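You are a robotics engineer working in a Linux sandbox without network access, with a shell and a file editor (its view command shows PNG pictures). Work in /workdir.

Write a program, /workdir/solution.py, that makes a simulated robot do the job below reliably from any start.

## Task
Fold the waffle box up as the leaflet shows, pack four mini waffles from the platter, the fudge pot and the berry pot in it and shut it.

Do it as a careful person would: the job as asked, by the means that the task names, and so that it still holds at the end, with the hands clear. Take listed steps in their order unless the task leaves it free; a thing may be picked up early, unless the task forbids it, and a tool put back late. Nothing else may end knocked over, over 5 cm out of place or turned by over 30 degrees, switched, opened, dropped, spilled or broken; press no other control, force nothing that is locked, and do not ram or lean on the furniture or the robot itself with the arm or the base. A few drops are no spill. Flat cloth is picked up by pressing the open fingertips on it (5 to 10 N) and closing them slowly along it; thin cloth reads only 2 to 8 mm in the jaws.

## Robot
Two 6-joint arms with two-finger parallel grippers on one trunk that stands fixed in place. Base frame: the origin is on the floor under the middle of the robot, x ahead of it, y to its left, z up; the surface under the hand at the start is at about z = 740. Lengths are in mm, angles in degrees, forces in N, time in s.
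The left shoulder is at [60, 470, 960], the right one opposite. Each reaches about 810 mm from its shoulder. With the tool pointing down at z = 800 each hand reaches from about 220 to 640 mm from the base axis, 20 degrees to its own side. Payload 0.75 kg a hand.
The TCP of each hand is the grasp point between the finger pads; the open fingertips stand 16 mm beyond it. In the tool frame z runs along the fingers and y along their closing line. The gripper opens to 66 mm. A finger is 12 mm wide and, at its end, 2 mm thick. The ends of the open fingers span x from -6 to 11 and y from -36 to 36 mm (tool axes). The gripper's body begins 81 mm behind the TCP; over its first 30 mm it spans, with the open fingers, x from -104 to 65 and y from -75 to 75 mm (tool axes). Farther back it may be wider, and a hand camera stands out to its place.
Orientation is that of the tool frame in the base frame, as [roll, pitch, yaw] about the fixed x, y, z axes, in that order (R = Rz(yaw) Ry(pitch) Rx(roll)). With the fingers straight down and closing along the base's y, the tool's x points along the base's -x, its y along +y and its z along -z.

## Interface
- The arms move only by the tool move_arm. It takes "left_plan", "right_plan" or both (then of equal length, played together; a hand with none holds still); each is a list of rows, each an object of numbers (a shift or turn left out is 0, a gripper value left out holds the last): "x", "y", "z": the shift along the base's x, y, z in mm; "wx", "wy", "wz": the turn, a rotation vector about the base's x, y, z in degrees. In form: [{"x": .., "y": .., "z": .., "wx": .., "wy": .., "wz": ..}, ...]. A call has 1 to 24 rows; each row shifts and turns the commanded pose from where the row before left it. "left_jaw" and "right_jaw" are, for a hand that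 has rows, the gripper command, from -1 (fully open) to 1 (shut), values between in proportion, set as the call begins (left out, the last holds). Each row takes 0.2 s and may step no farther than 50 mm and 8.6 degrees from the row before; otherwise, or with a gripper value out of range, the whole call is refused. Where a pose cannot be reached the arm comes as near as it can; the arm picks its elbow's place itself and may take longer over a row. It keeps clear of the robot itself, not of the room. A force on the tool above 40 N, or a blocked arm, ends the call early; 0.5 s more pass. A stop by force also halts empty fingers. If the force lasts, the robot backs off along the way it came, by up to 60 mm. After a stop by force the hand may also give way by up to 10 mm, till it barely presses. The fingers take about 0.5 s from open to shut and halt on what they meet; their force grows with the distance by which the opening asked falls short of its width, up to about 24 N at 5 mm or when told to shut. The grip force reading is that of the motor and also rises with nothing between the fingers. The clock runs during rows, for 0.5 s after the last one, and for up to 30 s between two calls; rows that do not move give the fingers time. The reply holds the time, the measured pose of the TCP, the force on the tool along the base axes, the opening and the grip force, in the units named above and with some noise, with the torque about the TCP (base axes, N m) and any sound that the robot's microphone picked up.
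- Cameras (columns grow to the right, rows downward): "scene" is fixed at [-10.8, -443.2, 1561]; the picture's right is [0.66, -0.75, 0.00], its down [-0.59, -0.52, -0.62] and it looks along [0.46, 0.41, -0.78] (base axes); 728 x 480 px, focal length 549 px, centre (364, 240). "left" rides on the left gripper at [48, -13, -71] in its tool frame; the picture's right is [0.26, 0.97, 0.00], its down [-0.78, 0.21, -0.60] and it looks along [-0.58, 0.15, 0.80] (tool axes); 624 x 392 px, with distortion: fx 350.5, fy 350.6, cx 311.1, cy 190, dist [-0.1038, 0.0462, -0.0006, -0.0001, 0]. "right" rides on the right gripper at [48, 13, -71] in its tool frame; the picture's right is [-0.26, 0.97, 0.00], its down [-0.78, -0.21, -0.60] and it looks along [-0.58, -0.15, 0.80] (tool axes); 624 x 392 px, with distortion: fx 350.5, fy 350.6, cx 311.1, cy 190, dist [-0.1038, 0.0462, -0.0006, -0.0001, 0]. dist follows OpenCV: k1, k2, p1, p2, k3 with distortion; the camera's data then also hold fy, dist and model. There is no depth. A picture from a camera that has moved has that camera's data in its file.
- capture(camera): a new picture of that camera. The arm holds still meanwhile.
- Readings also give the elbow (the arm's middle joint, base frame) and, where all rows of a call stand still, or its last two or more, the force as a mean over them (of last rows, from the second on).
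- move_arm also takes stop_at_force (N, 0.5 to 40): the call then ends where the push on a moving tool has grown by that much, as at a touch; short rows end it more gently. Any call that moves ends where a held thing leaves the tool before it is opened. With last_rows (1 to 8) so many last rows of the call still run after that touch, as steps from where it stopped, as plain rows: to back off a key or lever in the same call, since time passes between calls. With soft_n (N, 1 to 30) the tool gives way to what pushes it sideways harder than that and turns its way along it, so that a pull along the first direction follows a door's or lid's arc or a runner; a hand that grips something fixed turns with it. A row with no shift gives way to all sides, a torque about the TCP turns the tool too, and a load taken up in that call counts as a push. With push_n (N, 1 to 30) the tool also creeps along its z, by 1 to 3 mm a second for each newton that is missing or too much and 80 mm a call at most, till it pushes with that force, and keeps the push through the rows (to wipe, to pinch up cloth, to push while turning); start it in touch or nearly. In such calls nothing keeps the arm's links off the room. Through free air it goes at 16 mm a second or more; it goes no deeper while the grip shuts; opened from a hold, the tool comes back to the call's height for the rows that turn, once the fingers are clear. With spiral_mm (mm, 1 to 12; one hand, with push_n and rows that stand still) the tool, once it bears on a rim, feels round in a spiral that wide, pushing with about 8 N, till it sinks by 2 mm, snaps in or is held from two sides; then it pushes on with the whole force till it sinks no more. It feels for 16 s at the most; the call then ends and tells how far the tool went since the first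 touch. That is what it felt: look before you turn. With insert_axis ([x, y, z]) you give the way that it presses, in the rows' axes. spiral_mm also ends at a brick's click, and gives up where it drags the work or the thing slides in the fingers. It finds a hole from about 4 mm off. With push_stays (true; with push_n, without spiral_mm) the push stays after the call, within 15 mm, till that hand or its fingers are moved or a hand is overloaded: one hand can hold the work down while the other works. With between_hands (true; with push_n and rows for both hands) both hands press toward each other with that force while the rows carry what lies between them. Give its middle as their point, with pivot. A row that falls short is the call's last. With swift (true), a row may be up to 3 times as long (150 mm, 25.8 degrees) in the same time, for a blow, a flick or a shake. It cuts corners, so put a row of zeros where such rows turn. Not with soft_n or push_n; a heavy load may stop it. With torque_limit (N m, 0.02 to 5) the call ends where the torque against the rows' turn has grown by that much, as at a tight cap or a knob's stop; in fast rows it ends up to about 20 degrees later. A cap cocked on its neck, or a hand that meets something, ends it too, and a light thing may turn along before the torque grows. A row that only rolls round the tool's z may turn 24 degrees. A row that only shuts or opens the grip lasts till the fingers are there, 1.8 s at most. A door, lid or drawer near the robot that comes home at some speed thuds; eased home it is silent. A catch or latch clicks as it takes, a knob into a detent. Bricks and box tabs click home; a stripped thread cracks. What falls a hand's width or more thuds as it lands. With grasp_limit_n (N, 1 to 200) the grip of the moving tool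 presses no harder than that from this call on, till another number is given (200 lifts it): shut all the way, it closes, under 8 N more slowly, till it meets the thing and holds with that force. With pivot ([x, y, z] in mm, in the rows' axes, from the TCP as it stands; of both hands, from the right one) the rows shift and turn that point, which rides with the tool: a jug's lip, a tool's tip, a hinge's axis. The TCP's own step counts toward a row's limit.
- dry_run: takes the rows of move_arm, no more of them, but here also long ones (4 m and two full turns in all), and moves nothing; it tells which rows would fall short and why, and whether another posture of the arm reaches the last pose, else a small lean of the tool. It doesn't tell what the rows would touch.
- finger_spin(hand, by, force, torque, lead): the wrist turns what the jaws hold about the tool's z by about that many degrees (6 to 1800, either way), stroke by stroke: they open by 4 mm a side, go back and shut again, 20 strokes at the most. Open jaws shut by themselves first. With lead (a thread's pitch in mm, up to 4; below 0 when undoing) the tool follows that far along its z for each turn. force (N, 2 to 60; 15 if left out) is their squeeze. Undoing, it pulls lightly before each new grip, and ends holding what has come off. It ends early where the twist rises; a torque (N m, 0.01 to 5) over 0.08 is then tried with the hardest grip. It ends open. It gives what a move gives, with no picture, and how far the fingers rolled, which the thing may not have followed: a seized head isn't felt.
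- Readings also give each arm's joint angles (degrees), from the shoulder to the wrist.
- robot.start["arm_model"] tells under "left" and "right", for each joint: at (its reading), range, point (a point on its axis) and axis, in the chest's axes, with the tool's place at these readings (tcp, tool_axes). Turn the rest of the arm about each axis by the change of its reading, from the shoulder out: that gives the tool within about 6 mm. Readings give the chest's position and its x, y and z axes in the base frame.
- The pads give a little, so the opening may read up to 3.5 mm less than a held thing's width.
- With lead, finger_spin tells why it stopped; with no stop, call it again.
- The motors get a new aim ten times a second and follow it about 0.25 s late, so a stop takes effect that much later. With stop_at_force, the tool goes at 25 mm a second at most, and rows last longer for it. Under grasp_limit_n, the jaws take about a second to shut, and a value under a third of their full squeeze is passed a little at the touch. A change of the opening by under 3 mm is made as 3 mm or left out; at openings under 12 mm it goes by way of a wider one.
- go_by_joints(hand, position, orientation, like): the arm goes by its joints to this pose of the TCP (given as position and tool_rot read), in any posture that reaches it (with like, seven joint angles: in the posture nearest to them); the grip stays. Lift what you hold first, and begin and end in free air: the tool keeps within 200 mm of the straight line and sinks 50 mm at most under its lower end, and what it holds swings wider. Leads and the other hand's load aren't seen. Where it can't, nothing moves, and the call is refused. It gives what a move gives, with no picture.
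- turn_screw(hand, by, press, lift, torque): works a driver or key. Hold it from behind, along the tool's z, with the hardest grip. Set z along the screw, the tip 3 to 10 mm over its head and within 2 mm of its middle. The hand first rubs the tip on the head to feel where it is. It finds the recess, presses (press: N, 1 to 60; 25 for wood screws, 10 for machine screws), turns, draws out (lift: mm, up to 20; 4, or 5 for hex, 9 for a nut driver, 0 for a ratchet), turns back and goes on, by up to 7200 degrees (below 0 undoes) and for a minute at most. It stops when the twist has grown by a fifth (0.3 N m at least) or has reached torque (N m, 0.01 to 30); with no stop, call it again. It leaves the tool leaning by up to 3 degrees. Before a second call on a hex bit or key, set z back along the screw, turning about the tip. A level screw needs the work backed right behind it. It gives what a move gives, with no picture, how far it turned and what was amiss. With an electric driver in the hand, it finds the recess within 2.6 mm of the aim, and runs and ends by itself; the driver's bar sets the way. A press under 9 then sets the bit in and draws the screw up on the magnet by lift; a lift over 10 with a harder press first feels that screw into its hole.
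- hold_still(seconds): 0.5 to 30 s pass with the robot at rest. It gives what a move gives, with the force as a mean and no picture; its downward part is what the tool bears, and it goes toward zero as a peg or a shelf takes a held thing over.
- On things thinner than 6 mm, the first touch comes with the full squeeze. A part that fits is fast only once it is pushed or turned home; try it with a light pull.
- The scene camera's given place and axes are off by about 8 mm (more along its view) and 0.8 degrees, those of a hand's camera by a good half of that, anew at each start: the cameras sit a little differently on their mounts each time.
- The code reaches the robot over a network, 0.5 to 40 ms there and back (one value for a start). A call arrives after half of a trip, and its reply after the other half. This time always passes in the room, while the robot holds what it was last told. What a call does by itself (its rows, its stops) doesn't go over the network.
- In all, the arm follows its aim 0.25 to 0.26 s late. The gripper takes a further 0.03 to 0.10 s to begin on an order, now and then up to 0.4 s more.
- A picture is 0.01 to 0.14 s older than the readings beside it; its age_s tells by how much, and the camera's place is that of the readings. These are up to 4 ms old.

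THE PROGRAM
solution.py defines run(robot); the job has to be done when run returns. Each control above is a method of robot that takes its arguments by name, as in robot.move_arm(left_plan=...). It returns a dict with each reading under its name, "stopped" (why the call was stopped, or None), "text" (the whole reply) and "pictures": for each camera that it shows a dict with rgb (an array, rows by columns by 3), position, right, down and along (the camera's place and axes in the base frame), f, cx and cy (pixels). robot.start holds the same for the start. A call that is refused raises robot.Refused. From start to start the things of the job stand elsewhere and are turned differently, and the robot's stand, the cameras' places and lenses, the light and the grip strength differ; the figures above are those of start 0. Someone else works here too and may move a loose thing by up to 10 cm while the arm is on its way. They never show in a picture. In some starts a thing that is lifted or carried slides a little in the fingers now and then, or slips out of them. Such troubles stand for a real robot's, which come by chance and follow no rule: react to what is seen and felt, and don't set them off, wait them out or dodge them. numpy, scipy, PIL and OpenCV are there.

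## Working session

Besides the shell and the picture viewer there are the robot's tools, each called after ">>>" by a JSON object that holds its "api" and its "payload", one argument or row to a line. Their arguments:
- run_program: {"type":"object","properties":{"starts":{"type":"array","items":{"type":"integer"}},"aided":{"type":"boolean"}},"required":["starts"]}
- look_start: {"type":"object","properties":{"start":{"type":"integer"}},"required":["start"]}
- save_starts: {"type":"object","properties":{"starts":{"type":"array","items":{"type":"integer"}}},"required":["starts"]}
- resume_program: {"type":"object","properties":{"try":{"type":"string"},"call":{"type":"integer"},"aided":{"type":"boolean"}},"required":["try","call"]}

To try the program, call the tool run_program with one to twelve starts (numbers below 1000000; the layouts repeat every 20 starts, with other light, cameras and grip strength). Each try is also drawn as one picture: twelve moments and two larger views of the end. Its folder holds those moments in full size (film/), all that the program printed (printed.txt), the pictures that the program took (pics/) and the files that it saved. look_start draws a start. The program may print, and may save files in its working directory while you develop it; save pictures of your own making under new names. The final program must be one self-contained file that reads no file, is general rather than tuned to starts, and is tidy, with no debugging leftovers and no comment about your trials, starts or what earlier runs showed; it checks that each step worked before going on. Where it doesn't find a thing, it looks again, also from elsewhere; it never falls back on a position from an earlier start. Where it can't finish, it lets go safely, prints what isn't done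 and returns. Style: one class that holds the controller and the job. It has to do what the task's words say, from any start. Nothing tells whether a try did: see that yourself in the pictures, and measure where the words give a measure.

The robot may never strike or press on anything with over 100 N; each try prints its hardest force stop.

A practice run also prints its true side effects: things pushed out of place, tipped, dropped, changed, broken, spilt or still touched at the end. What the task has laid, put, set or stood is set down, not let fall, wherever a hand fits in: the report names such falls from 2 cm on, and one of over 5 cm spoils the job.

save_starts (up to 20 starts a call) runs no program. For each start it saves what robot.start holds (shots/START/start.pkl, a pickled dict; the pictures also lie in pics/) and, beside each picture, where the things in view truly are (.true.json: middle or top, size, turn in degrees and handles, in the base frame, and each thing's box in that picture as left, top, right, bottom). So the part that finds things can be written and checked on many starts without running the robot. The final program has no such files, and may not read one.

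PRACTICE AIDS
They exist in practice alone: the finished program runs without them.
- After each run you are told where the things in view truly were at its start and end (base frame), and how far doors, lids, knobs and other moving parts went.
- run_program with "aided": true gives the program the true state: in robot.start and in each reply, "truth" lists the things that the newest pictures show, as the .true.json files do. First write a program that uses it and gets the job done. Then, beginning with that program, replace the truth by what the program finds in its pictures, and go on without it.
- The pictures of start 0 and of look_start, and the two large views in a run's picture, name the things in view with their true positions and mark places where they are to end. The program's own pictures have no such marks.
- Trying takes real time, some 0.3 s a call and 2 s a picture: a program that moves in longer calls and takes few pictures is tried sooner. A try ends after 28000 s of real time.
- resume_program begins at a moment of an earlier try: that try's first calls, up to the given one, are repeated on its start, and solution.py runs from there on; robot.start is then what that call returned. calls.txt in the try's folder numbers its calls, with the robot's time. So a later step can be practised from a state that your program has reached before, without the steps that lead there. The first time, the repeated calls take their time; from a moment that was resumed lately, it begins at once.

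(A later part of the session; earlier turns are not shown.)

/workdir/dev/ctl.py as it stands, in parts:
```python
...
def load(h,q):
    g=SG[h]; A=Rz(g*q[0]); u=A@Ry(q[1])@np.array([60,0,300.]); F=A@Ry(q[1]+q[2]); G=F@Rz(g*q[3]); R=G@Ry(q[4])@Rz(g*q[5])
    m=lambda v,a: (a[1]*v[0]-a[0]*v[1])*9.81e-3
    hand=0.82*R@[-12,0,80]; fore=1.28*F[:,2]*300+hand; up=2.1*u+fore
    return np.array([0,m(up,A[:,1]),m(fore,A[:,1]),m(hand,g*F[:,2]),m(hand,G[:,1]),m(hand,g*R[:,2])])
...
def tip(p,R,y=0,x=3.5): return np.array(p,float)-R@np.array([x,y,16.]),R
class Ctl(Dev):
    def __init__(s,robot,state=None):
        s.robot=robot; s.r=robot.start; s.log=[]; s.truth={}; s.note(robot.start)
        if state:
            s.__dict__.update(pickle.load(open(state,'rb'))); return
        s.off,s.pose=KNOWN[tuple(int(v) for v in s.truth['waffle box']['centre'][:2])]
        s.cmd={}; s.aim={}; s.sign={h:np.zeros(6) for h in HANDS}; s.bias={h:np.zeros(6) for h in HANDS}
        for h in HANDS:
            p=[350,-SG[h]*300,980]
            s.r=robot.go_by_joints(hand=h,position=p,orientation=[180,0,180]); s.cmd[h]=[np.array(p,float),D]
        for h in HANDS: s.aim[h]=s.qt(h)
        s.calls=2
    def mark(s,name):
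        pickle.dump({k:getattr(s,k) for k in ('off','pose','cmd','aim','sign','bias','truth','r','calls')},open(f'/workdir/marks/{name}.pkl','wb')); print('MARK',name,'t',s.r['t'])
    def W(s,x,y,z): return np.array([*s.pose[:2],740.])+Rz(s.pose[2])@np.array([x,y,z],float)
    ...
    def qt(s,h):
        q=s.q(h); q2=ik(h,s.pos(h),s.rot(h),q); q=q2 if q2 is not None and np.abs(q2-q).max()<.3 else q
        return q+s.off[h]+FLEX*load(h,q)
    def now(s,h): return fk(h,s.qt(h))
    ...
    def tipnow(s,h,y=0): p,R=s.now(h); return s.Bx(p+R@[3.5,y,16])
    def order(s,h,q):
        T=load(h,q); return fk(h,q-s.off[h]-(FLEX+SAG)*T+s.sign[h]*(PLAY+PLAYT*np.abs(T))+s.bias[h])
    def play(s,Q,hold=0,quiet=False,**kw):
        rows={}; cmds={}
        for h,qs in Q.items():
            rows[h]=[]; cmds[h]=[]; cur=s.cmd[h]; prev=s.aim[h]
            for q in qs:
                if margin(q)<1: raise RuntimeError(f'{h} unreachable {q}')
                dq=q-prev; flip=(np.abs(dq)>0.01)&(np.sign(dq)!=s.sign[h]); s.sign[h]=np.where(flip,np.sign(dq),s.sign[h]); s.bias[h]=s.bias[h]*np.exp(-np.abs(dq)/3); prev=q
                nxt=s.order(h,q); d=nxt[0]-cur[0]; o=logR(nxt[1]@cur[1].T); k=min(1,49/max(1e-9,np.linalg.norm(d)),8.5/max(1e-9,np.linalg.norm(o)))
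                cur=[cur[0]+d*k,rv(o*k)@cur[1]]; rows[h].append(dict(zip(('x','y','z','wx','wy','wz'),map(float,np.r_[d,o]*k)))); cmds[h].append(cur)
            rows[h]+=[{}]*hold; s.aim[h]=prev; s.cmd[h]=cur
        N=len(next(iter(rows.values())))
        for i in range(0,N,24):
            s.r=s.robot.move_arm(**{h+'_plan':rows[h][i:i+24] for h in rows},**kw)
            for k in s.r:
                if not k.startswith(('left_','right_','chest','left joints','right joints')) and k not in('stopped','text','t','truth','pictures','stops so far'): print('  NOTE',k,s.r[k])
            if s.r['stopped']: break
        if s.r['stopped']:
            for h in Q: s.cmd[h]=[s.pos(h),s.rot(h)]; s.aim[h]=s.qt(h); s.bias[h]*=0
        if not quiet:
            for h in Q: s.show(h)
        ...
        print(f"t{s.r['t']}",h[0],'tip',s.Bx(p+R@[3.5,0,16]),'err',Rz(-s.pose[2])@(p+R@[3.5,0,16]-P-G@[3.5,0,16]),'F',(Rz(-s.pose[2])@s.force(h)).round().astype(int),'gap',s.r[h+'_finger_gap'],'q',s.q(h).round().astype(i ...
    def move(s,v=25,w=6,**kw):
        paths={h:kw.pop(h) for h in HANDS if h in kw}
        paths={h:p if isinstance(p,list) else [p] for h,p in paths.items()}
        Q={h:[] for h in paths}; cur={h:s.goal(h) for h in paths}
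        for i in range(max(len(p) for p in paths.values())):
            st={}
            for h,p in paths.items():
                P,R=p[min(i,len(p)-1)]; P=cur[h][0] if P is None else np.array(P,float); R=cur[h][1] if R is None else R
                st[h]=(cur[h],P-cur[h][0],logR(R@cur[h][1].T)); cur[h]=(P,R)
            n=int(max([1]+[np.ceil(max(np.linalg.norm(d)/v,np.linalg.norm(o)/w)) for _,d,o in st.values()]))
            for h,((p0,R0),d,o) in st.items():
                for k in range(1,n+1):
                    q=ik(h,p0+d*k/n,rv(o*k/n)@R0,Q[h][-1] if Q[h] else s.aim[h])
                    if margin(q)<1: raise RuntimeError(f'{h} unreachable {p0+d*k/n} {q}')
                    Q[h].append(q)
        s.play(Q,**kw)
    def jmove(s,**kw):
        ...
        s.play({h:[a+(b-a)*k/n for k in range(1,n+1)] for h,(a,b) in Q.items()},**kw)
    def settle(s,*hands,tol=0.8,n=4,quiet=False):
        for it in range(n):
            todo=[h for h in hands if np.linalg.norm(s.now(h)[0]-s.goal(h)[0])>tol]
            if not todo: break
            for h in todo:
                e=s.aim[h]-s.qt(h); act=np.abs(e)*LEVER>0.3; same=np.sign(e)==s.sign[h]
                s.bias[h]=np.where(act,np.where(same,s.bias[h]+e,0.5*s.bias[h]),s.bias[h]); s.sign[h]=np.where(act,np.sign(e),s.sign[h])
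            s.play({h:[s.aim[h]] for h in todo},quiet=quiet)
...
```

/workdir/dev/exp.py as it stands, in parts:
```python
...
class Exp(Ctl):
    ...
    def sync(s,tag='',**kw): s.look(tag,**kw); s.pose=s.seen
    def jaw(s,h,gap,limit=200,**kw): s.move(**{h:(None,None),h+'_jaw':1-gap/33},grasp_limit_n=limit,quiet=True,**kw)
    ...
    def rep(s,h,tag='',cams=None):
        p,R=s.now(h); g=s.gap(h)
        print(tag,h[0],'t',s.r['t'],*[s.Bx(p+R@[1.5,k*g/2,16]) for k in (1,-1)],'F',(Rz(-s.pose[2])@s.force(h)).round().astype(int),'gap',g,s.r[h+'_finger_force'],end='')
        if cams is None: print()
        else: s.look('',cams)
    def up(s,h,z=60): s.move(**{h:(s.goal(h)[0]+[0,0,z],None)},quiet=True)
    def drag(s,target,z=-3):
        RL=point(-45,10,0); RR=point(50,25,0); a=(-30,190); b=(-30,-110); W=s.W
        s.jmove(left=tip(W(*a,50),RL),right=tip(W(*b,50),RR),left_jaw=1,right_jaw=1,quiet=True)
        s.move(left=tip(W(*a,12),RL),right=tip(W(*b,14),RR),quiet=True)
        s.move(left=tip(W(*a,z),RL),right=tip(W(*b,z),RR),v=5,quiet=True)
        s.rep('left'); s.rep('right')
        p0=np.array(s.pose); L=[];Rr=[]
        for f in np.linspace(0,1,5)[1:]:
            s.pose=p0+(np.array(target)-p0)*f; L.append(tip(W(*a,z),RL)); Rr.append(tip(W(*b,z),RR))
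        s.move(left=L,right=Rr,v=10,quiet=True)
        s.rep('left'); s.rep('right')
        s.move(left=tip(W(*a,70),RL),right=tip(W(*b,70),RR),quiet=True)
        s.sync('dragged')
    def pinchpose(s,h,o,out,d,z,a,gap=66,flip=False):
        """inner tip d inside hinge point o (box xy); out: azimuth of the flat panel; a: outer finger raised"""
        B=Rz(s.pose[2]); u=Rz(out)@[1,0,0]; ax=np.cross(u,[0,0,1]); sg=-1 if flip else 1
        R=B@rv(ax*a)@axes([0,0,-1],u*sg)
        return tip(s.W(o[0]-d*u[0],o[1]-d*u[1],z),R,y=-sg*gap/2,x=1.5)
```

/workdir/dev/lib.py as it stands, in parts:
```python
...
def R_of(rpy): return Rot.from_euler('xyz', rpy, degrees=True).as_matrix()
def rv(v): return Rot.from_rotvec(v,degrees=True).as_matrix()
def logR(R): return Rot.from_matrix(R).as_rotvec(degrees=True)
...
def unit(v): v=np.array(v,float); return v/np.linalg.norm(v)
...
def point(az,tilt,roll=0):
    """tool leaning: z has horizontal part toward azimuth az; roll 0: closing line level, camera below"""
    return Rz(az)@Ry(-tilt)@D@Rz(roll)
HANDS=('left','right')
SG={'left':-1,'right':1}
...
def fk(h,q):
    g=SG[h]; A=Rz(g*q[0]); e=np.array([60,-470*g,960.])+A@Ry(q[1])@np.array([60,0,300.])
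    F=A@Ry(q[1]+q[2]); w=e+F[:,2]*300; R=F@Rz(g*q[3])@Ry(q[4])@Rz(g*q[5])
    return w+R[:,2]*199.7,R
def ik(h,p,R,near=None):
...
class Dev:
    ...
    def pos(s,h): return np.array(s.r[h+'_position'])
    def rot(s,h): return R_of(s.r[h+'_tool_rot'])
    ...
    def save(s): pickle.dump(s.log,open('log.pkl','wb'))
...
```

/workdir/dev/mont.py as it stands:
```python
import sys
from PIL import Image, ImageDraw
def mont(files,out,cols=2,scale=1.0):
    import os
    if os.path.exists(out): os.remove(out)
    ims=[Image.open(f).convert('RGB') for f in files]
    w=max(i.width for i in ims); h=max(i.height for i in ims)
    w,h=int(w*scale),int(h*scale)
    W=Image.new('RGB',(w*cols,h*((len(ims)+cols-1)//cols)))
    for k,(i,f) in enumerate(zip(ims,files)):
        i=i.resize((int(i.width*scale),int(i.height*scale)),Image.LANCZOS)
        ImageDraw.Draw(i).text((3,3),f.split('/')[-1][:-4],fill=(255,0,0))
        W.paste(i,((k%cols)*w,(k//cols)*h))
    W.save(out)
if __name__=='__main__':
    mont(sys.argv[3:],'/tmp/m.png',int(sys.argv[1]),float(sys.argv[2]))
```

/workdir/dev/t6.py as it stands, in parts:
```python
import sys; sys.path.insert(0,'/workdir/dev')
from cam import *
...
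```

```bash
cd /workdir && cat > solution.py <<'EOF'
import sys; sys.path.insert(0,'/workdir/dev')
from exp import *
def run(robot):
    d=Exp(robot); h='left'
    d.drag((385,70,0),z=-4)
    d.jmove(right=(np.array([330,-250,950.]),D),quiet=True)
    P=lambda dd,z,a,gap=66: d.pinchpose(h,(91.7,60),0,dd,z,a,gap)
    d.jmove(left=P(11,60,-2),left_jaw=-1,quiet=True); d.sync('',cams=('scene','left'))
    d.mark('c')
    d.move(left=P(11,12,-2),quiet=True); d.settle(h,quiet=True)
    d.move(left=P(11,-7,-2),v=4,quiet=True); d.rep(h,'down',['left'])
    d.jaw(h,46,10); d.rep(h,'shut',['left'])
    for A in (10,20,30,40,50):
        d.move(left=P(11,-7-A/10,A),quiet=True); d.rep(h,A,['left'])
    d.move(left=P(11,4,A),quiet=True); d.jaw(h,66); d.rep(h,'open',['left']); d.up(h); d.sync('free',cams=('scene','left'))
    d.mark('d')
    d.save()
EOF
```

```text
(no output)
```

>>> {"api": "run_program", "payload": {
  "starts": [3],
  "aided": true
}}

```text
start 3: the program ran to its end; ended at 36 s after 35 calls; force stops 0; side effects: none; picture: runs/022_start3/film.png
truly, at the start (base frame, mm): waffle box middle [473.0, 55.0, 741.0], turned -14.0 degrees; mini waffle middle [399.0, -221.0, 758.0], turned -96.0 degrees; waffle box inside top [473.0, 56.0, 743.0], turned -14.0 degrees; mini waffle middle [387.0, -305.0, 758.0], turned -101.0 degrees; mini waffle middle [472.0, -317.0, 758.0], turned -95.0 degrees; mini waffle middle [484.0, -234.0, 758.0], turned -100.0 degrees; fudge pot middle [569.0, -246.0, 764.0], turned -89.0 degrees; berry pot middle [557.0, -329.0, 764.0], turned -109.0 degrees; waffle box left side middle [359.0, 84.0, 741.0], turned to 0.0 degrees (shut 90.0, open 0.0); waffle box left front ear middle [329.0, -35.0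, 741.0], turned to -0.0 degrees (shut 90.0, open 0.0); platter middle [477.0, -275.0, 744.0], turned -98.0 degrees; waffle box front wall middle [442.0, -64.0, 741.0], turned to -0.0 degrees (shut 90.0, open 0.0); waffle box wall top middle [435.0, -92.0, 741.0], turned to -0.0 degrees (shut 90.0, open 0.0); waffle box inner wall middle [428.0, -119.0, 741.0], turned to 0.0 degrees (shut 90.0, open 0.0); waffle box left back ear middle [389.0, 202.0, 741.0], turned to 0.0 degrees (shut 90.0, open 0.0); waffle box back wall middle [503.0, 173.0, 741.0], turned to -0.0 degrees (shut 90.0, open 0.0)
truly, at the end (base frame, mm): waffle box middle [405.0, 66.0, 741.0], turned -5.0 degrees; mini waffle middle [399.0, -221.0, 758.0], turned -96.0 degrees; mini waffle middle [387.0, -305.0, 758.0], turned -101.0 degrees; mini waffle middle [472.0, -317.0, 758.0], turned -95.0 degrees; mini waffle middle [484.0, -234.0, 758.0], turned -100.0 degrees; fudge pot middle [569.0, -246.0, 764.0], turned -89.0 degrees; berry pot middle [557.0, -329.0, 764.0], turned -109.0 degrees; waffle box right side middle [522.0, 56.0, 742.0], turned to 1.0 degrees (shut 90.0, open 0.0); waffle box right back ear middle [532.0, 178.0, 742.0], turned to 0.1 degrees (shut 90.0, open 0.0); waffle box back wall middle [416.0, 188.0, 741.0], turned to 0.0 degrees (shut 90.0, open 0.0); waffle box right lid wing middle [533.0, 299.0, 742.0], turned to 0.1 degrees (shut 90.0, open 0.0); waffle box right front ear middle [512.0, -66.0, 742.0], turned to 0.0 degrees (shut 90.0, open 0.0); waffle box lid middle [426.0, 305.0, 741.0], turned to -0.0 degrees (shut 90.0, open 0.0); waffle box front wall middle [395.0, -56.0, 742.0], turned to 0.2 degrees (shut 90.0, open 0.0); waffle box left side middle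 [289.0, 76.0, 742.0], turned to 0.0 degrees (shut 90.0, open 0.0); waffle box left back ear middle [299.0, 198.0, 742.0], turned to 0.0 degrees (shut 90.0, open 0.0)
truly, parts that move: waffle box left side turns from 90 (shut) to 0 (open) degrees: 0 at the start, 0 to 0 on the way, 0 at the end; waffle box left front ear turns from 90 (shut) to 0 (open) degrees: -0 at the start, -0 to -0 on the way, 0 at the end; waffle box front wall turns from 90 (shut) to 0 (open) degrees: -0 at the start, -0 to 0.3 on the way, 0.2 at the end; waffle box wall top turns from 90 (shut) to 0 (open) degrees: -0 at the start, -0 to 0.1 on the way, 0.1 at the end; waffle box inner wall turns from 90 (shut) to 0 (open) degrees: 0 at the start, 0 to 0 on the way, 0 at the end; waffle box left back ear turns from 90 (shut) to 0 (open) degrees: 0 at the start, 0 to 0 on the way, 0 at the end; waffle box back wall turns from 90 (shut) to 0 (open) degrees: -0 at the start, -0 to 0.1 on the way, 0 at the end; waffle box left lid wing turns from 90 (shut) to 0 (open) degrees: 0 at the start, 0 to 0.1 on the way, 0.1 at the end
 l t 8.2 [-24.3 191.9   4.2] [-24.3 191.9   4.2] F [-6  3 14] gap 0.0 20.2
 r t 8.2 [ -26.  -103.3    7.3] [ -26.  -103.3    7.3] F [ -5 -12  17] gap 0.0 19.6
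 l t 11.9 [-16.8 188.5   4.5] [-16.8 188.5   4.5] F [ 6 -1  6] gap 0.0 20.0
 r t 11.9 [ -15.1 -106.9    8. ] [ -15.1 -106.9    8. ] F [4 1 6] gap 0.0 19.3
  dragged (array([404.3,  67. ,  -5.1]), 0) 
   (array([404.4,  67. ,  -5. ]), 0) 
MARK c t 17.8
down l t 22.0 [150.8  57.7   1.8] [84.7 57.9  3.5] F [-2  0 15] gap 66.1 0.3   (array([406.6,  65.4,  -5.3]), 0) 
shut l t 27.6 [147.   56.9   2.3] [91.  56.7  3.4] F [ 0  0 12] gap 56.0 8.9   (array([407.9,  64. ,  -5. ]), 0) 
10 l t 28.8 [138.8  57.   12.7] [92.9 57.   3.8] F [ 4 -3  6] gap 46.7 0.4   (array([408.8,  64. ,  -5.2]), 0) 
20 l t 29.7 [136.8  57.   20.4] [93.4 56.8  3.9] F [ 2 -2  6] gap 46.4 0.0   (array([409. ,  63.8,  -5.2]), 0) 
30 l t 30.6 [133.   56.9  28.3] [93.4 56.7  4.6] F [ 2 -2  5] gap 46.1 0.0   (array([409.2,  63.8,  -5.2]), 0) 
40 l t 31.6 [128.3  56.6  35.3] [93.3 56.2  5.2] F [ 3 -2  2] gap 46.1 0.0   (array([409.2,  63.8,  -5.2]), 0) 
50 l t 32.5 [120.7  56.4  40.4] [92. 56.  5.] F [ 2 -2  8] gap 45.5 0.1   (array([408.8,  64. ,  -5.2]), 0) 
open l t 34.3 [122.   60.1  55.6] [79.9 60.2  5.4] F [ 3 -2 -4] gap 65.5 0.2   (array([405.2,  66.2,  -5. ]), 0) 
  free (array([405.2,  66.2,  -5. ]), 0) 
MARK d t 35.6
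```

```bash
cd /workdir && cat > solution.py <<'EOF'
import sys; sys.path.insert(0,'/workdir/dev')
from exp import *
def run(robot):
    d=Exp(robot); rng=np.random.default_rng(0); L=[]
    for h,pts in (('left',[((330,420),0,0),((520,520),-20,25),((400,560),60,20)]),('right',[((330,-460),0,0),((480,-480),20,25)])):
        for xy,az,t in pts:
            R=point(az,t,90); p,_=tip([*xy,740],R,y=33)
            d.jmove(**{h:(p+[0,0,60],R),h+'_jaw':1},quiet=True); p,_=tip([*xy,740],R)
            d.move(**{h:(p+[0,0,12],R)},quiet=True); d.move(**{h:(p+[0,0,-4],R)},v=4,quiet=True)
            for k in range(8):
                d.move(**{h:(p+[*rng.uniform(-9,9,2),rng.uniform(-11,-5)],rv(rng.uniform(-1.5,1.5,3))@R)},v=6,hold=3,quiet=True)
                L.append((h,d.cmd[h],{k:v for k,v in d.r.items() if k.startswith(h)},d.r['stopped']))
            d.move(**{h:(p+[0,0,70],R)},quiet=True)
            for k in range(3):
                d.move(**{h:(p+[0,0,70]+rng.uniform(-20,20,3),rv(rng.uniform(-6,6,3))@R)},hold=3,quiet=True)
                L.append((h,d.cmd[h],{k:v for k,v in d.r.items() if k.startswith(h)},d.r['stopped']))
        d.up(h,120)
    pickle.dump(L,open('/workdir/marks/stiff.pkl','wb'))
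EOF
cat > dev/t7.py <<'EOF'
import sys; sys.path.insert(0,'/workdir/dev')
from ctl import *
np.set_printoptions(precision=3)
def jac(h,q):
    p,R=fk(h,q); J=np.zeros((6,6))
    for i in range(6):
        e=np.zeros(6); e[i]=1e-3; P,G=fk(h,q+e); J[:3,i]=(P-p)/np.radians(1e-3)/1000; J[3:,i]=logR(G@R.T)/1e-3
    return J
L=pickle.load(open('/workdir/marks/stiff.pkl','rb'))
E=[];T=[];G=[]
for h,cmd,r,st in L:
    if st: continue
    q=np.delete(np.array(r[h+'_joint angles']),2); q=ik(h,np.array(r[h+'_position']),R_of(r[h+'_tool_rot']),q); qc=ik(h,*cmd,q)
    E.append(qc-q); T.append(jac(h,q).T@np.r_[r[h+'_contact_force'],r[h+'_moment']]); G.append(load(h,q))
E,T,G=map(np.array,(E,T,G))
for j in range(6):
    A=np.c_[T[:,j],G[:,j],np.ones(len(E))]; c,*_=np.linalg.lstsq(A,E[:,j],rcond=None)
    print(j+1,c,'res',(E[:,j]-A@c).std(),'range',T[:,j].min(),T[:,j].max(),'G',G[:,j].min(),G[:,j].max())
EOF
```

```text
(no output)
```

>>> {"api": "run_program", "payload": {
  "starts": [3],
  "aided": true
}}

```text
start 3: the program ran to its end; ended at 120 s after 79 calls; force stops 11, the hardest at 64 N; side effects: none; picture: runs/023_start3/film.png
truly, at the start (base frame, mm): waffle box middle [473.0, 55.0, 741.0], turned -14.0 degrees; mini waffle middle [399.0, -221.0, 758.0], turned -96.0 degrees; waffle box inside top [473.0, 56.0, 743.0], turned -14.0 degrees; mini waffle middle [387.0, -305.0, 758.0], turned -101.0 degrees; mini waffle middle [472.0, -317.0, 758.0], turned -95.0 degrees; mini waffle middle [484.0, -234.0, 758.0], turned -100.0 degrees; fudge pot middle [569.0, -246.0, 764.0], turned -89.0 degrees; berry pot middle [557.0, -329.0, 764.0], turned -109.0 degrees; waffle box left side middle [359.0, 84.0, 741.0], turned to 0.0 degrees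 (shut 90.0, open 0.0); waffle box left front ear middle [329.0, -35.0, 741.0], turned to -0.0 degrees (shut 90.0, open 0.0); platter middle [477.0, -275.0, 744.0], turned -98.0 degrees; waffle box front wall middle [442.0, -64.0, 741.0], turned to -0.0 degrees (shut 90.0, open 0.0); waffle box wall top middle [435.0, -92.0, 741.0], turned to -0.0 degrees (shut 90.0, open 0.0); waffle box inner wall middle [428.0, -119.0, 741.0], turned to 0.0 degrees (shut 90.0, open 0.0); waffle box left back ear middle [389.0, 202.0, 741.0], turned to 0.0 degrees (shut 90.0, open 0.0); waffle box back wall middle [503.0, 173.0, 741.0], turned to -0.0 degrees (shut 90.0, open 0.0)
truly, at the end (base frame, mm): waffle box middle [473.0, 55.0, 741.0], turned -14.0 degrees; mini waffle middle [399.0, -221.0, 758.0], turned -96.0 degrees; waffle box inside top [473.0, 56.0, 743.0], turned -14.0 degrees; mini waffle middle [387.0, -305.0, 758.0], turned -101.0 degrees; mini waffle middle [472.0, -317.0, 758.0], turned -95.0 degrees; mini waffle middle [484.0, -234.0, 758.0], turned -100.0 degrees; fudge pot middle [569.0, -246.0, 764.0], turned -89.0 degrees; berry pot middle [557.0, -329.0, 764.0], turned -109.0 degrees; platter middle [477.0, -275.0, 744.0], turned -98.0 degrees; waffle box lid flap middle [559.0, 396.0, 741.0], turned to 0.0 degrees (shut 90.0, open 0.0); waffle box left lid wing middle [429.0, 316.0, 741.0], turned to 0.0 degrees (shut 90.0, open 0.0); waffle box lid middle [532.0, 287.0, 741.0], turned to 0.0 degrees (shut 90.0, open 0.0); waffle box left back ear middle [389.0, 202.0, 741.0], turned to 0.0 degrees (shut 90.0, open 0.0); waffle box right lid wing middle [636.0, 264.0, 741.0], turned to 0.0 degrees (shut 90.0, open 0.0); waffle box inner wall middle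 [428.0, -119.0, 741.0], turned to 0.0 degrees (shut 90.0, open 0.0); waffle box back wall middle [503.0, 173.0, 741.0], turned to -0.0 degrees (shut 90.0, open 0.0)
truly, parts that move: waffle box left side turns from 90 (shut) to 0 (open) degrees: 0 at the start, 0 to 0 on the way, 0 at the end; waffle box left front ear turns from 90 (shut) to 0 (open) degrees: -0 at the start, -0 to -0 on the way, -0 at the end; waffle box front wall turns from 90 (shut) to 0 (open) degrees: -0 at the start, -0 to -0 on the way, -0 at the end; waffle box wall top turns from 90 (shut) to 0 (open) degrees: -0 at the start, -0 to -0 on the way, -0 at the end; waffle box inner wall turns from 90 (shut) to 0 (open) degrees: 0 at the start, 0 to 0 on the way, 0 at the end; waffle box left back ear turns from 90 (shut) to 0 (open) degrees: 0 at the start, 0 to 0 on the way, 0 at the end; waffle box back wall turns from 90 (shut) to 0 (open) degrees: -0 at the start, -0 to -0 on the way, -0 at the end; waffle box left lid wing turns from 90 (shut) to 0 (open) degrees: 0 at the start, 0 to 0 on the way, 0 at the end
  NOTE stopped in row 3 (left hand) the force on the tool passed its limit at 53 N (the readings are from after the stop); the commanded pose is now the measured one
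  NOTE stopped in row 4 (left hand) the force on the tool passed its limit at 41 N (the readings are from after the stop); the commanded pose is now the measured one
  NOTE stopped in row 4 (left hand) the force on the tool passed its limit at 41 N (the readings are from after the stop); the commanded pose is now the measured one
  NOTE stopped in row 4 (left hand) the force on the tool passed its limit at 40 N (the readings are from after the stop); the commanded pose is now the measured one
  NOTE stopped in row 3 (right hand) the force on the tool passed its limit at 53 N (the readings are from after the stop); the commanded pose is now the measured one
  NOTE stopped in row 4 (right hand) the force on the tool passed its limit at 49 N (the readings are from after the stop); the commanded pose is now the measured one
  NOTE stopped in row 4 (right hand) the force on the tool passed its limit at 64 N (the readings are from after the stop); the commanded pose is now the measured one
  NOTE stopped in row 5 (right hand) the force on the tool passed its limit at 44 N (the readings are from after the stop); the commanded pose is now the measured one
  NOTE stopped in row 3 (right hand) the force on the tool passed its limit at 46 N (the readings are from after the stop); the commanded pose is now the measured one
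  NOTE stopped in row 4 (right hand) the force on the tool passed its limit at 56 N (the readings are from after the stop); the commanded pose is now the measured one
  NOTE stopped in row 4 (right hand) the force on the tool passed its limit at 44 N (the readings are from after the stop); the commanded pose is now the measured one
```

```bash
cd /workdir && python3 dev/t7.py
```

```text
1 [-0.712  0.    -0.111] res 0.345607590054523 range -2.986479766922078 1.7819044476825001 G 0.0 0.0
2 [-0.27  -0.078  0.082] res 0.4517453960904864 range -7.3464965981306465 0.8952014901459935 G 3.9419119844064396 6.799170961048473
3 [-0.201  0.208 -0.227] res 0.47553499355642914 range -4.073912898200838 4.416663690348289 G 1.5261465319030567 3.1225190958631552
4 [-1.378 -2.921 -0.393] res 1.1870843504378454 range -1.2105374819457613 0.4574298031899827 G -0.22808359547501758 0.12387804549550709
5 [-0.335  1.005 -0.45 ] res 1.0336812796931865 range -1.0588151105538401 3.524838304676358 G -0.06481332630473548 0.2773793564894277
6 [  1.743 -10.611   0.363] res 1.1504125820956321 range -0.11534199805666547 0.08948811716578227 G -0.045161127959996966 0.04412384573814659
```

```bash
cd /workdir && cat >> dev/t7.py <<'EOF'
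np.set_printoptions(precision=2)
i=0
for h,cmd,r,st in L[:36]:
    if st: print('STOP'); continue
    print(h[0],E[i],T[i],np.array(r[h+'_contact_force'])); i+=1
EOF
python3 dev/t7.py | tail -36
```

```text
STOP
l [-0.8   1.69 -1.1   1.46 -0.05 -1.45] [ 0.8  -5.53  2.28  0.38  2.57  0.06] [-13.1  -0.6  29.4]
l [ 1.38  1.49 -1.17  2.67 -0.76 -0.64] [-2.89 -5.44  3.66 -1.21  3.52 -0.12] [-13.7  13.5  31.7]
l [ 0.15  1.17 -0.21  2.57  0.15 -2.23] [-1.28 -5.83 -0.5  -0.45  1.2   0.03] [-4.7  5.4 25.8]
l [-0.54  0.22 -0.58  2.13  0.9  -1.72] [-0.01  0.01  0.77  0.06  0.31  0.04] [-2.2  0.4  1.1]
STOP
l [-1.88  0.56  0.88  0.1   0.37 -0.65] [ 1.78 -4.42 -4.07  0.44 -1.06 -0.03] [ 4.1 -7.1 11.9]
l [ 0.24  1.37  0.11  0.07 -0.67  0.34] [-0.43 -5.87  0.03 -0.14  1.46 -0.01] [-6.8  3.  26.2]
l [-0.3  -0.54  0.17  0.1   0.52 -0.41] [-0.08  0.   -1.16 -0.12 -0.79 -0.07] [ 3.5  0.  -1.9]
l [ 0.22  0.3   0.34 -0.32 -0.26  0.51] [-0.02 -0.34 -0.73 -0.02 -0.2   0.01] [ 1.5 -0.4  0.9]
l [-0.5   0.39 -0.17  0.79 -0.09 -0.7 ] [ 0.17 -0.12  0.57  0.    0.45 -0.05] [-1.9  0.   1.8]
l [-1.34  0.39  0.87 -1.49 -0.14  1.67] [ 1.06 -3.75 -3.29  0.44 -0.34 -0.06] [ 4.2 -1.9  6. ]
l [-0.85  0.51 -0.11 -1.39 -0.94  1.4 ] [ 1.78 -3.99  1.36  0.07  1.67  0.01] [-10.3  -4.9  13.7]
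l [ 0.48  0.74 -0.88 -1.33 -0.75  0.94] [-0.73 -3.91  3.08 -0.27  1.55  0.09] [-16.7  -0.3  15.9]
l [-0.62 -1.07  0.6  -1.47 -0.27  1.  ] [ 0.82 -1.28 -2.41  0.26 -0.26 -0.02] [ 5.8 -1.   0.4]
STOP
l [-0.19 -0.59 -0.14  0.64 -0.27 -0.78] [ 0.14  0.43 -0.94  0.06 -0.3  -0.03] [ 3.8  0.3 -2.5]
STOP
l [ 0.2   0.66  0.12 -1.15  0.79  0.82] [-0.55 -2.25 -2.17  0.14 -0.71 -0.05] [2.6 1.5 3.4]
l [-0.14  0.12  0.19  0.58 -0.05 -0.99] [ 0.48  0.14  0.88 -0.07  0.47 -0.04] [-2.6 -1.3  0.2]
l [ 0.15 -1.43  0.93  0.65 -0.46 -0.73] [-0.34  0.66 -0.89 -0.02 -0.59 -0.03] [ 4.3  1.3 -2.4]
l [-0.18  0.09 -0.48 -0.    0.85 -0.16] [ 0.45  0.07  1.08 -0.09  0.54 -0.04] [-3.4 -1.2  0.8]
l [-1.05  1.2  -0.13 -0.79 -2.6   0.86] [ 0.83 -5.88  3.45  0.46  2.39 -0.1 ] [-17.6  -6.3  27.2]
l [-0.04 -0.15  0.58 -0.56 -1.8   0.64] [-0.3  -0.14  0.5   0.05  0.4   0.03] [-1.6  0.3  1.4]
l [-1.21 -0.04  1.29 -1.75 -1.57  2.16] [ 0.8  -1.65 -2.98 -0.31 -0.86  0.02] [ 6.3 -0.9  1.2]
l [-0.01 -0.08  1.49 -1.85 -1.72  2.52] [-0.02 -2.33 -3.65 -0.57 -0.49 -0.03] [7.  1.7 2.6]
l [ 0.13  0.65 -0.04 -1.37 -3.22  1.28] [-0.85 -3.94  4.42  0.34  3.1  -0.05] [-17.7  -1.9  22.1]
l [-0.74 -0.57  1.26 -2.79 -2.23  2.7 ] [ 0.37  0.18 -1.25 -0.07 -0.59  0.03] [ 3.9 -0.2 -2.6]
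l [ 0.46  0.98  0.34 -2.81 -2.87  2.59] [-0.9  -3.83  2.9   0.3   2.28  0.01] [-13.5  -1.   18.8]
l [-0.46  0.74  0.28 -1.78 -2.46  1.65] [-0.22 -2.25  3.02  0.38  1.79 -0.02] [-11.6  -2.3  13.1]
l [ 0.47  0.31  0.47 -0.14 -1.43  0.73] [-0.77 -0.09  0.94  0.    0.58  0.03] [-3.2  1.5  1.2]
l [-0.35 -0.68  1.5  -0.83 -2.68  1.25] [ 0.39  0.41 -0.97 -0.04 -0.59  0.01] [ 4.  -0.1 -2.3]
l [-0.2  -1.16  1.05 -0.4  -2.16  0.92] [ 0.15  0.9   0.76  0.14 -0.05 -0.03] [-0.4 -0.3 -2.7]
STOP
STOP
STOP
```

```bash
cd /workdir && cat > dev/t8.py <<'EOF'
exec(open('/workdir/dev/t7.py').read().split('E=[]')[0])
E=[];T=[];G=[];prev=None
for k,(h,cmd,r,st) in enumerate(L):
    if st or k%11==0: prev=None
    if st: continue
    q=np.delete(np.array(r[h+'_joint angles']),2); q=ik(h,np.array(r[h+'_position']),R_of(r[h+'_tool_rot']),q); qc=ik(h,*cmd,q)
    cur=(qc-q,jac(h,q).T@np.r_[r[h+'_contact_force'],r[h+'_moment']],load(h,q))
    if prev: E.append(cur[0]-prev[0]); T.append(cur[1]-prev[1]); G.append(cur[2]-prev[2])
    prev=cur
E,T,G=map(np.array,(E,T,G))
for j in range(6):
    A=np.c_[T[:,j]]; c,*_=np.linalg.lstsq(A,E[:,j],rcond=None)
    print(j+1,c,'res',np.median(np.abs(E[:,j]-A@c)),(E[:,j]-A@c).std(),'sd',E[:,j].std())
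EOF
python3 dev/t8.py
```

```text
1 [-0.687] res 0.28059516624763114 0.3684786026997857 sd 0.9633759746490522
2 [-0.312] res 0.3558551831302008 0.6558263667936803 sd 1.0274297353691804
3 [-0.22] res 0.2174881564602676 0.38489011809199314 sd 0.8119498296535416
4 [-0.575] res 0.5774893291658408 1.1012899423946096 sd 1.1320658772542613
5 [-0.299] res 0.390553885622716 0.5951378255377302 sd 0.7707106779278514
6 [-2.742] res 0.9579564475213005 1.1798328793542716 sd 1.1923969339273237
```

```bash
cd /workdir
python3 - <<'EOF'
s=open('/workdir/dev/ctl.py').read()
s=s.replace("KNOWN={","""GIVE=np.array([.6,.22,.2,1.1,.5,2.5])
def torque(h,q,F,at):
    g=SG[h]; A=Rz(g*q[0]); s0=np.array([60,-470*g,960.]); e=s0+A@Ry(q[1])@np.array([60,0,300.]); B=A@Ry(q[1]+q[2]); w=e+B[:,2]*300; G=B@Rz(g*q[3]); R=G@Ry(q[4])@Rz(g*q[5])
    p=w+R@(np.array(at)+[0,0,199.7])
    return np.array([a@np.cross(p-o,F) for a,o in ((g*A[:,2],s0),(A[:,1],s0),(A[:,1],e),(g*B[:,2],w),(G[:,1],w),(g*R[:,2],w))])/1000
KNOWN={""",1)
s=s.replace("s.calls=2","s.calls=2; s.F={h:np.zeros(3) for h in HANDS}; s.at={h:np.array([1.5,0,16]) for h in HANDS}; s.eff={h:s.aim[h] for h in HANDS}")
s=s.replace("'r','calls')","'r','calls','F','at','eff')")
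s=s.replace("""    def order(s,h,q):
        T=load(h,q); return fk(h,q-s.off[h]""","""    def order(s,h,q,e):
        T=load(h,q); return fk(h,e-s.off[h]""")
s=s.replace("def play(s,Q,hold=0,quiet=False,**kw):","def play(s,Q,hold=0,quiet=True,F={},**kw):")
s=s.replace("""prev=s.aim[h]
            for q in qs:""","""prev=s.eff[h]; F0=s.F[h]; s.F[h]=np.array(F.get(h,F0),float)
            for i,q in enumerate(qs):
                e=q+GIVE*torque(h,q,F0+(s.F[h]-F0)*(i+1)/len(qs),s.at[h])""")
s=s.replace("dq=q-prev;","dq=e-prev;").replace("/3); prev=q","/3); prev=e").replace("nxt=s.order(h,q)","nxt=s.order(h,q,e)").replace("s.aim[h]=prev; s.cmd[h]=cur","s.aim[h]=q; s.eff[h]=e; s.cmd[h]=cur")
s=s.replace("s.cmd[h]=[s.pos(h),s.rot(h)]; s.aim[h]=s.qt(h); s.bias[h]*=0","s.aim[h]=s.eff[h]=s.qt(h); s.bias[h]*=0; s.sign[h]=np.zeros(6); s.F[h]=np.zeros(3); s.cmd[h]=list(s.order(h,s.aim[h],s.aim[h]))")
s=s.replace("def move(s,v=25,w=6,**kw):","def move(s,v=25,w=6,rows=1,**kw):").replace("n=int(max([1]+[np.ceil(max(np.linalg.norm(d)/v,np.linalg.norm(o)/w)) for _,d,o","n=int(max([rows]+[np.ceil(max(np.linalg.norm(d)/v,np.linalg.norm(o)/w)) for _,d,o")
s=s.replace("def settle(s,*hands,tol=0.8,n=4,quiet=False)","def settle(s,*hands,tol=0.8,n=4,quiet=True)")
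open('/workdir/dev/ctl.py','w').write(s)
EOF
cat >> dev/exp.py <<'EOF'
    def press(s,h,N,at=None,rows=4):
        if at is not None: s.at[h]=np.array(at,float)
        s.move(**{h:(None,None)},F={h:(0,0,-N)},rows=rows)
EOF
cat > solution.py <<'EOF'
import sys; sys.path.insert(0,'/workdir/dev')
from exp import *
def run(robot):
    d=Exp(robot); d.pose=(0,0,0)
    for h,pts in (('left',[((300,440),0,0),((500,560),0,0),((460,560),-20,30)]),('right',[((330,-460),0,0),((560,-480),20,25)])):
        for xy,az,t in pts:
            R=point(az,t,90); P=lambda z: tip([*xy,740+z],R,x=1.5)
            d.jmove(**{h:P(60),h+'_jaw':1}); d.move(**{h:P(10)}); d.move(**{h:P(0.5)},v=3); d.rep(h,0)
            for N in (8,16,22):
                d.press(h,N); d.rep(h,str(N)+' rot '+str(logR(d.now(h)[1]@R.T)))
            d.press(h,0); d.up(h)
        d.up(h,120)
EOF
```

```text
(no output)
```

>>> {"api": "run_program", "payload": {
  "starts": [3],
  "aided": true
}}

```text
start 3: the program crashed; ended at 26 s after 18 calls; force stops 0; side effects: none; picture: runs/024_start3/film.png
truly, at the start (base frame, mm): waffle box middle [473.0, 55.0, 741.0], turned -14.0 degrees; mini waffle middle [399.0, -221.0, 758.0], turned -96.0 degrees; waffle box inside top [473.0, 56.0, 743.0], turned -14.0 degrees; mini waffle middle [387.0, -305.0, 758.0], turned -101.0 degrees; mini waffle middle [472.0, -317.0, 758.0], turned -95.0 degrees; mini waffle middle [484.0, -234.0, 758.0], turned -100.0 degrees; fudge pot middle [569.0, -246.0, 764.0], turned -89.0 degrees; berry pot middle [557.0, -329.0, 764.0], turned -109.0 degrees; waffle box left side middle [359.0, 84.0, 741.0], turned to 0.0 degrees (shut 90.0, open 0.0); waffle box left front ear middle [329.0, -35.0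, 741.0], turned to -0.0 degrees (shut 90.0, open 0.0); platter middle [477.0, -275.0, 744.0], turned -98.0 degrees; waffle box front wall middle [442.0, -64.0, 741.0], turned to -0.0 degrees (shut 90.0, open 0.0); waffle box wall top middle [435.0, -92.0, 741.0], turned to -0.0 degrees (shut 90.0, open 0.0); waffle box inner wall middle [428.0, -119.0, 741.0], turned to 0.0 degrees (shut 90.0, open 0.0); waffle box left back ear middle [389.0, 202.0, 741.0], turned to 0.0 degrees (shut 90.0, open 0.0); waffle box back wall middle [503.0, 173.0, 741.0], turned to -0.0 degrees (shut 90.0, open 0.0)
truly, at the end (base frame, mm): waffle box middle [473.0, 55.0, 741.0], turned -14.0 degrees; mini waffle middle [399.0, -221.0, 758.0], turned -96.0 degrees; waffle box inside top [473.0, 56.0, 743.0], turned -14.0 degrees; mini waffle middle [387.0, -305.0, 758.0], turned -101.0 degrees; mini waffle middle [472.0, -317.0, 758.0], turned -95.0 degrees; mini waffle middle [484.0, -234.0, 758.0], turned -100.0 degrees; fudge pot middle [569.0, -246.0, 764.0], turned -89.0 degrees; berry pot middle [557.0, -329.0, 764.0], turned -109.0 degrees; waffle box lid flap middle [559.0, 396.0, 741.0], turned to 0.0 degrees (shut 90.0, open 0.0); waffle box left lid wing middle [429.0, 316.0, 741.0], turned to 0.0 degrees (shut 90.0, open 0.0); platter middle [477.0, -275.0, 744.0], turned -98.0 degrees; waffle box lid middle [532.0, 287.0, 741.0], turned to 0.0 degrees (shut 90.0, open 0.0); waffle box inner wall middle [428.0, -119.0, 741.0], turned to 0.0 degrees (shut 90.0, open 0.0); waffle box wall top middle [435.0, -92.0, 741.0], turned to -0.0 degrees (shut 90.0, open 0.0); waffle box right lid wing middle [636.0, 264.0, 741.0], turned to 0.0 degrees (shut 90.0, open 0.0); waffle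 box front wall middle [442.0, -64.0, 741.0], turned to -0.0 degrees (shut 90.0, open 0.0)
truly, parts that move: waffle box left side turns from 90 (shut) to 0 (open) degrees: 0 at the start, 0 to 0 on the way, 0 at the end; waffle box left front ear turns from 90 (shut) to 0 (open) degrees: -0 at the start, -0 to -0 on the way, -0 at the end; waffle box front wall turns from 90 (shut) to 0 (open) degrees: -0 at the start, -0 to -0 on the way, -0 at the end; waffle box wall top turns from 90 (shut) to 0 (open) degrees: -0 at the start, -0 to -0 on the way, -0 at the end; waffle box inner wall turns from 90 (shut) to 0 (open) degrees: 0 at the start, 0 to 0 on the way, 0 at the end; waffle box left back ear turns from 90 (shut) to 0 (open) degrees: 0 at the start, 0 to 0 on the way, 0 at the end; waffle box back wall turns from 90 (shut) to 0 (open) degrees: -0 at the start, -0 to -0 on the way, -0 at the end; waffle box left lid wing turns from 90 (shut) to 0 (open) degrees: 0 at the start, 0 to 0 on the way, 0 at the end
0 l t 8.6 [301.4 442.1  -0. ] [301.4 442.1  -0. ] F [ 0  1 11] gap 0.0 20.9
8 rot [ 0.2 -0.2  0. ] l t 9.9 [301.4 442.1  -0.1] [301.4 442.1  -0.1] F [ 0 -1 14] gap 0.0 20.3
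16 rot [-0.  -0.2  0. ] l t 11.2 [301.4 442.1  -0.1] [301.4 442.1  -0.1] F [ 3  0 16] gap 0.0 20.1
22 rot [ 0.1 -0.3  0. ] l t 12.6 [301.4 442.2  -0.1] [301.4 442.2  -0.1] F [ 2  2 22] gap 0.0 20.7
0 l t 19.6 [500.9 560.8   0.3] [500.9 560.8   0.3] F [1 0 3] gap 0.0 20.0
8 rot [ 0.1 -0.3  0.2] l t 20.9 [501.1 561.    0.1] [501.1 561.    0.1] F [ 1  0 12] gap 0.0 20.8
16 rot [ 0.1 -0.3  0.2] l t 22.3 [501.2 561.1  -0.1] [501.2 561.1  -0.1] F [ 3  0 20] gap 0.0 20.3
22 rot [ 0.1 -0.2  0.2] l t 23.6 [501.1 561.1  -0.1] [501.1 561.1  -0.1] F [ 1  0 25] gap 0.0 20.8
Traceback (most recent call last):
  File "solution.py", line 8, in run
    d.jmove(**{h:P(60),h+'_jaw':1}); d.move(**{h:P(10)}); d.move(**{h:P(0.5)},v=3); d.rep(h,0)
    ~~~~~~~^^^^^^^^^^^^^^^^^^^^^^^^
  File "/workdir/dev/ctl.py", line 85, in jmove
    if margin(q1)<1: raise RuntimeError(f'{h} unreachable {q1}')
                     ^^^^^^^^^^^^^^^^^^^^^^^^^^^^^^^^^^^^^^^^^^^
RuntimeError: left unreachable [-22.8  17.2 126.5  57.5  23.8 176. ]
```

```bash
cd /workdir && python3 - <<'EOF'
s=open('/workdir/dev/exp.py').read()
a=s.index("    def drag("); b=s.index("    def pinchpose")
s=s[:a]+'''    def drag(s,target,N=10):
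        R={'left':point(-45,10,0),'right':point(50,25,0)}; a={'left':(-30,190),'right':(-30,-110)}
        at={h:np.array([7.,0,16]) for h in HANDS}; s.at.update(at)
        P=lambda z: {h:tip(s.W(*a[h],z),R[h],x=7) for h in HANDS}
        s.jmove(**P(50),left_jaw=1,right_jaw=1); s.move(**P(12)); s.move(**P(4),v=4)
        s.move(**P(4),F={h:(0,0,-N) for h in HANDS},rows=3)
        p0=np.array(s.pose); A=P(4); way=[]
        for f in np.linspace(0,1,5)[1:]:
            s.pose=p0+(np.array(target)-p0)*f; way.append(P(4))
        F={h:unit(way[-1][h][0]-A[h][0])*0.45*N+[0,0,-N] for h in HANDS}
        s.move(**A,F=F,rows=2)
        s.move(**{h:[w[h] for w in way] for h in HANDS},v=10)
        s.rep('left'); s.rep('right')
        s.move(**P(4),F={h:(0,0,0) for h in HANDS},rows=2); s.move(**P(70))
        s.sync('dragged')
'''+s[b:]
open('/workdir/dev/exp.py','w').write(s)
EOF
cat > solution.py <<'EOF'
import sys; sys.path.insert(0,'/workdir/dev')
from exp import *
def run(robot):
    d=Exp(robot); h='left'
    d.drag((385,70,0))
    d.jmove(right=(np.array([330,-250,950.]),D))
    P=lambda dd,z,a,gap=66: d.pinchpose(h,(91.7,60),0,dd,z,a,gap)
    d.jmove(left=P(11,60,-2),left_jaw=-1); d.sync('',cams=('scene','left'))
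    d.mark('c')
    d.move(left=P(11,12,-2.6)); d.settle(h)
    d.move(left=P(11,3.5,-2.6),v=4); d.press(h,20,at=(1.5,-33,16)); d.rep(h,'down',['left'])
    d.jaw(h,46,10); d.rep(h,'shut',['left'])
    for A in (10,20,30,40,50):
        d.move(left=P(11,3.5+A/30,A,gap=60)); d.rep(h,A,['left'])
    d.press(h,0); d.jaw(h,66); d.rep(h,'open',['left']); d.up(h); d.sync('free',cams=('scene','left'))
    d.mark('d')
    d.save()
EOF
```

```text
(no output)
```

>>> {"api": "run_program", "payload": {
  "starts": [3],
  "aided": true
}}

```text
start 3: the program ran to its end; ended at 41 s after 40 calls; force stops 0; side effects: wx box is still touched; picture: runs/025_start3/film.png
truly, at the start (base frame, mm): waffle box middle [473.0, 55.0, 741.0], turned -14.0 degrees; mini waffle middle [399.0, -221.0, 758.0], turned -96.0 degrees; waffle box inside top [473.0, 56.0, 743.0], turned -14.0 degrees; mini waffle middle [387.0, -305.0, 758.0], turned -101.0 degrees; mini waffle middle [472.0, -317.0, 758.0], turned -95.0 degrees; mini waffle middle [484.0, -234.0, 758.0], turned -100.0 degrees; fudge pot middle [569.0, -246.0, 764.0], turned -89.0 degrees; berry pot middle [557.0, -329.0, 764.0], turned -109.0 degrees; waffle box left side middle [359.0, 84.0, 741.0], turned to 0.0 degrees (shut 90.0, open 0.0); waffle box left front ear middle [329.0, -35.0, 741.0], turned to -0.0 degrees (shut 90.0, open 0.0); platter middle [477.0, -275.0, 744.0], turned -98.0 degrees; waffle box front wall middle [442.0, -64.0, 741.0], turned to -0.0 degrees (shut 90.0, open 0.0); waffle box wall top middle [435.0, -92.0, 741.0], turned to -0.0 degrees (shut 90.0, open 0.0); waffle box inner wall middle [428.0, -119.0, 741.0], turned to 0.0 degrees (shut 90.0, open 0.0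); waffle box left back ear middle [389.0, 202.0, 741.0], turned to 0.0 degrees (shut 90.0, open 0.0); waffle box back wall middle [503.0, 173.0, 741.0], turned to -0.0 degrees (shut 90.0, open 0.0)
truly, at the end (base frame, mm): waffle box middle [390.0, 66.0, 797.0], turned -5.0 degrees; mini waffle middle [399.0, -221.0, 758.0], turned -96.0 degrees; waffle box inside top [390.0, 68.0, 799.0], turned -5.0 degrees; mini waffle middle [387.0, -305.0, 758.0], turned -101.0 degrees; mini waffle middle [472.0, -317.0, 758.0], turned -95.0 degrees; mini waffle middle [484.0, -234.0, 758.0], turned -100.0 degrees; fudge pot middle [569.0, -246.0, 764.0], turned -89.0 degrees; berry pot middle [557.0, -329.0, 764.0], turned -109.0 degrees; waffle box right side middle [506.0, 56.0, 801.0], turned to 12.3 degrees (shut 90.0, open 0.0); waffle box right back ear middle [517.0, 177.0, 801.0], turned to 0.2 degrees (shut 90.0, open 0.0); waffle box back wall middle [401.0, 188.0, 795.0], turned to -3.7 degrees (shut 90.0, open 0.0); waffle box right front ear middle [495.0, -66.0, 802.0], turned to 0.2 degrees (shut 90.0, open 0.0); waffle box right lid wing middle [519.0, 298.0, 782.0], turned to 0.2 degrees (shut 90.0, open 0.0); waffle box front wall middle [379.0, -55.0, 798.0], turned to 0.3 degrees (shut 90.0, open 0.0); waffle box lid middle [412.0, 304.0, 784.0], turned to -2.5 degrees (shut 90.0, open 0.0); waffle box inner wall middle [373.0, -113.0, 798.0], turned to 0.0 degrees (shut 90.0, open 0.0)
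truly, parts that move: waffle box left side turns from 90 (shut) to 0 (open) degrees: 0 at the start, 0 to 0.1 on the way, 0 at the end; waffle box left front ear turns from 90 (shut) to 0 (open) degrees: -0 at the start, -0 to -0 on the way, 0 at the end; waffle box front wall turns from 90 (shut) to 0 (open) degrees: -0 at the start, -0 to 0.3 on the way, 0.3 at the end; waffle box wall top turns from 90 (shut) to 0 (open) degrees: -0 at the start, -0 to 0.2 on the way, 0.2 at the end; waffle box inner wall turns from 90 (shut) to 0 (open) degrees: 0 at the start, 0 to 0.1 on the way, 0 at the end; waffle box left back ear turns from 90 (shut) to 0 (open) degrees: 0 at the start, 0 to 0 on the way, 0 at the end; waffle box back wall turns from 90 (shut) to 0 (open) degrees: -0 at the start, -3.7 to 0.1 on the way, -3.7 at the end; waffle box left lid wing turns from 90 (shut) to 0 (open) degrees: 0 at the start, 0 to 0.2 on the way, 0.2 at the end
 l t 13.6 [-27.6 188.1   4.4] [-27.6 188.1   4.4] F [ 6 -2  6] gap 0.0 20.4
 r t 13.6 [ -23.6 -107.4    7.6] [ -23.6 -107.4    7.6] F [ 6  2 10] gap 0.0 19.8
  dragged (array([397.6,  66.4,  -4.8]), 0) 
   (array([397.6,  66.4,  -4.7]), 0) 
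MARK c t 20.5
down l t 26.3 [146.4  61.9   0.8] [81.  62.2  3.5] F [ 5 -3 26] gap 65.5 0.0   (array([397.8,  66.4,  -4.7]), 0) 
shut l t 31.9 [144.8  62.    0.7] [82.7 62.3  3.2] F [ 3 -2 27] gap 62.1 10.1   (array([399. ,  66.2,  -5. ]), 0) 
10 l t 33.6 [142.1  61.8  14.6] [81.6 62.1  3.5] F [ 6 -4 14] gap 61.5 10.1   (array([398.8,  66.2,  -4.9]), 0) F=16
20 l t 34.8 [138.3  62.2  24.5] [82.5 62.3  4.1] F [ 7 -4 13] gap 59.4 7.8   (array([398.8,  66.2,  -4.9]), 0) F=28
30 l t 35.7 [128.9  63.2  29.2] [84.9 62.5  4.4] F [ 6 -2 12] gap 50.5 0.0   (array([395.8,  66.8,  -4.8]), 0) F=12
40 l t 36.7 [119.7  63.1  32.6] [85.1 62.3  4.3] F [ 3 -3 12] gap 44.7 0.0   (array([396.4,  67. ,  -4.5]), 0) F=12
50 l t 37.6 [113.5  62.3  37.7] [84.9 61.9  4.6] F [ 0  0 20] gap 43.8 0.0   (array([396.4,  67. ,  -4.5]), 0) F=12
open l t 39.9 [123.3  59.6  55.8] [81.1 59.5  4.9] F [ 1 -1 -2] gap 66.1 0.1   (array([392.4,  66. ,  -5. ]), 0) F=12
  free (array([389.6,  66.1,  -5.2]), 1) F=12 bw=-4 lid=-2
MARK d t 41.1
```

```bash
cd /workdir && python3 dev/mont.py 3 0.68 $(ls runs/025_start3/pics/*.png | tail -6)
```

```text
(no output)
```

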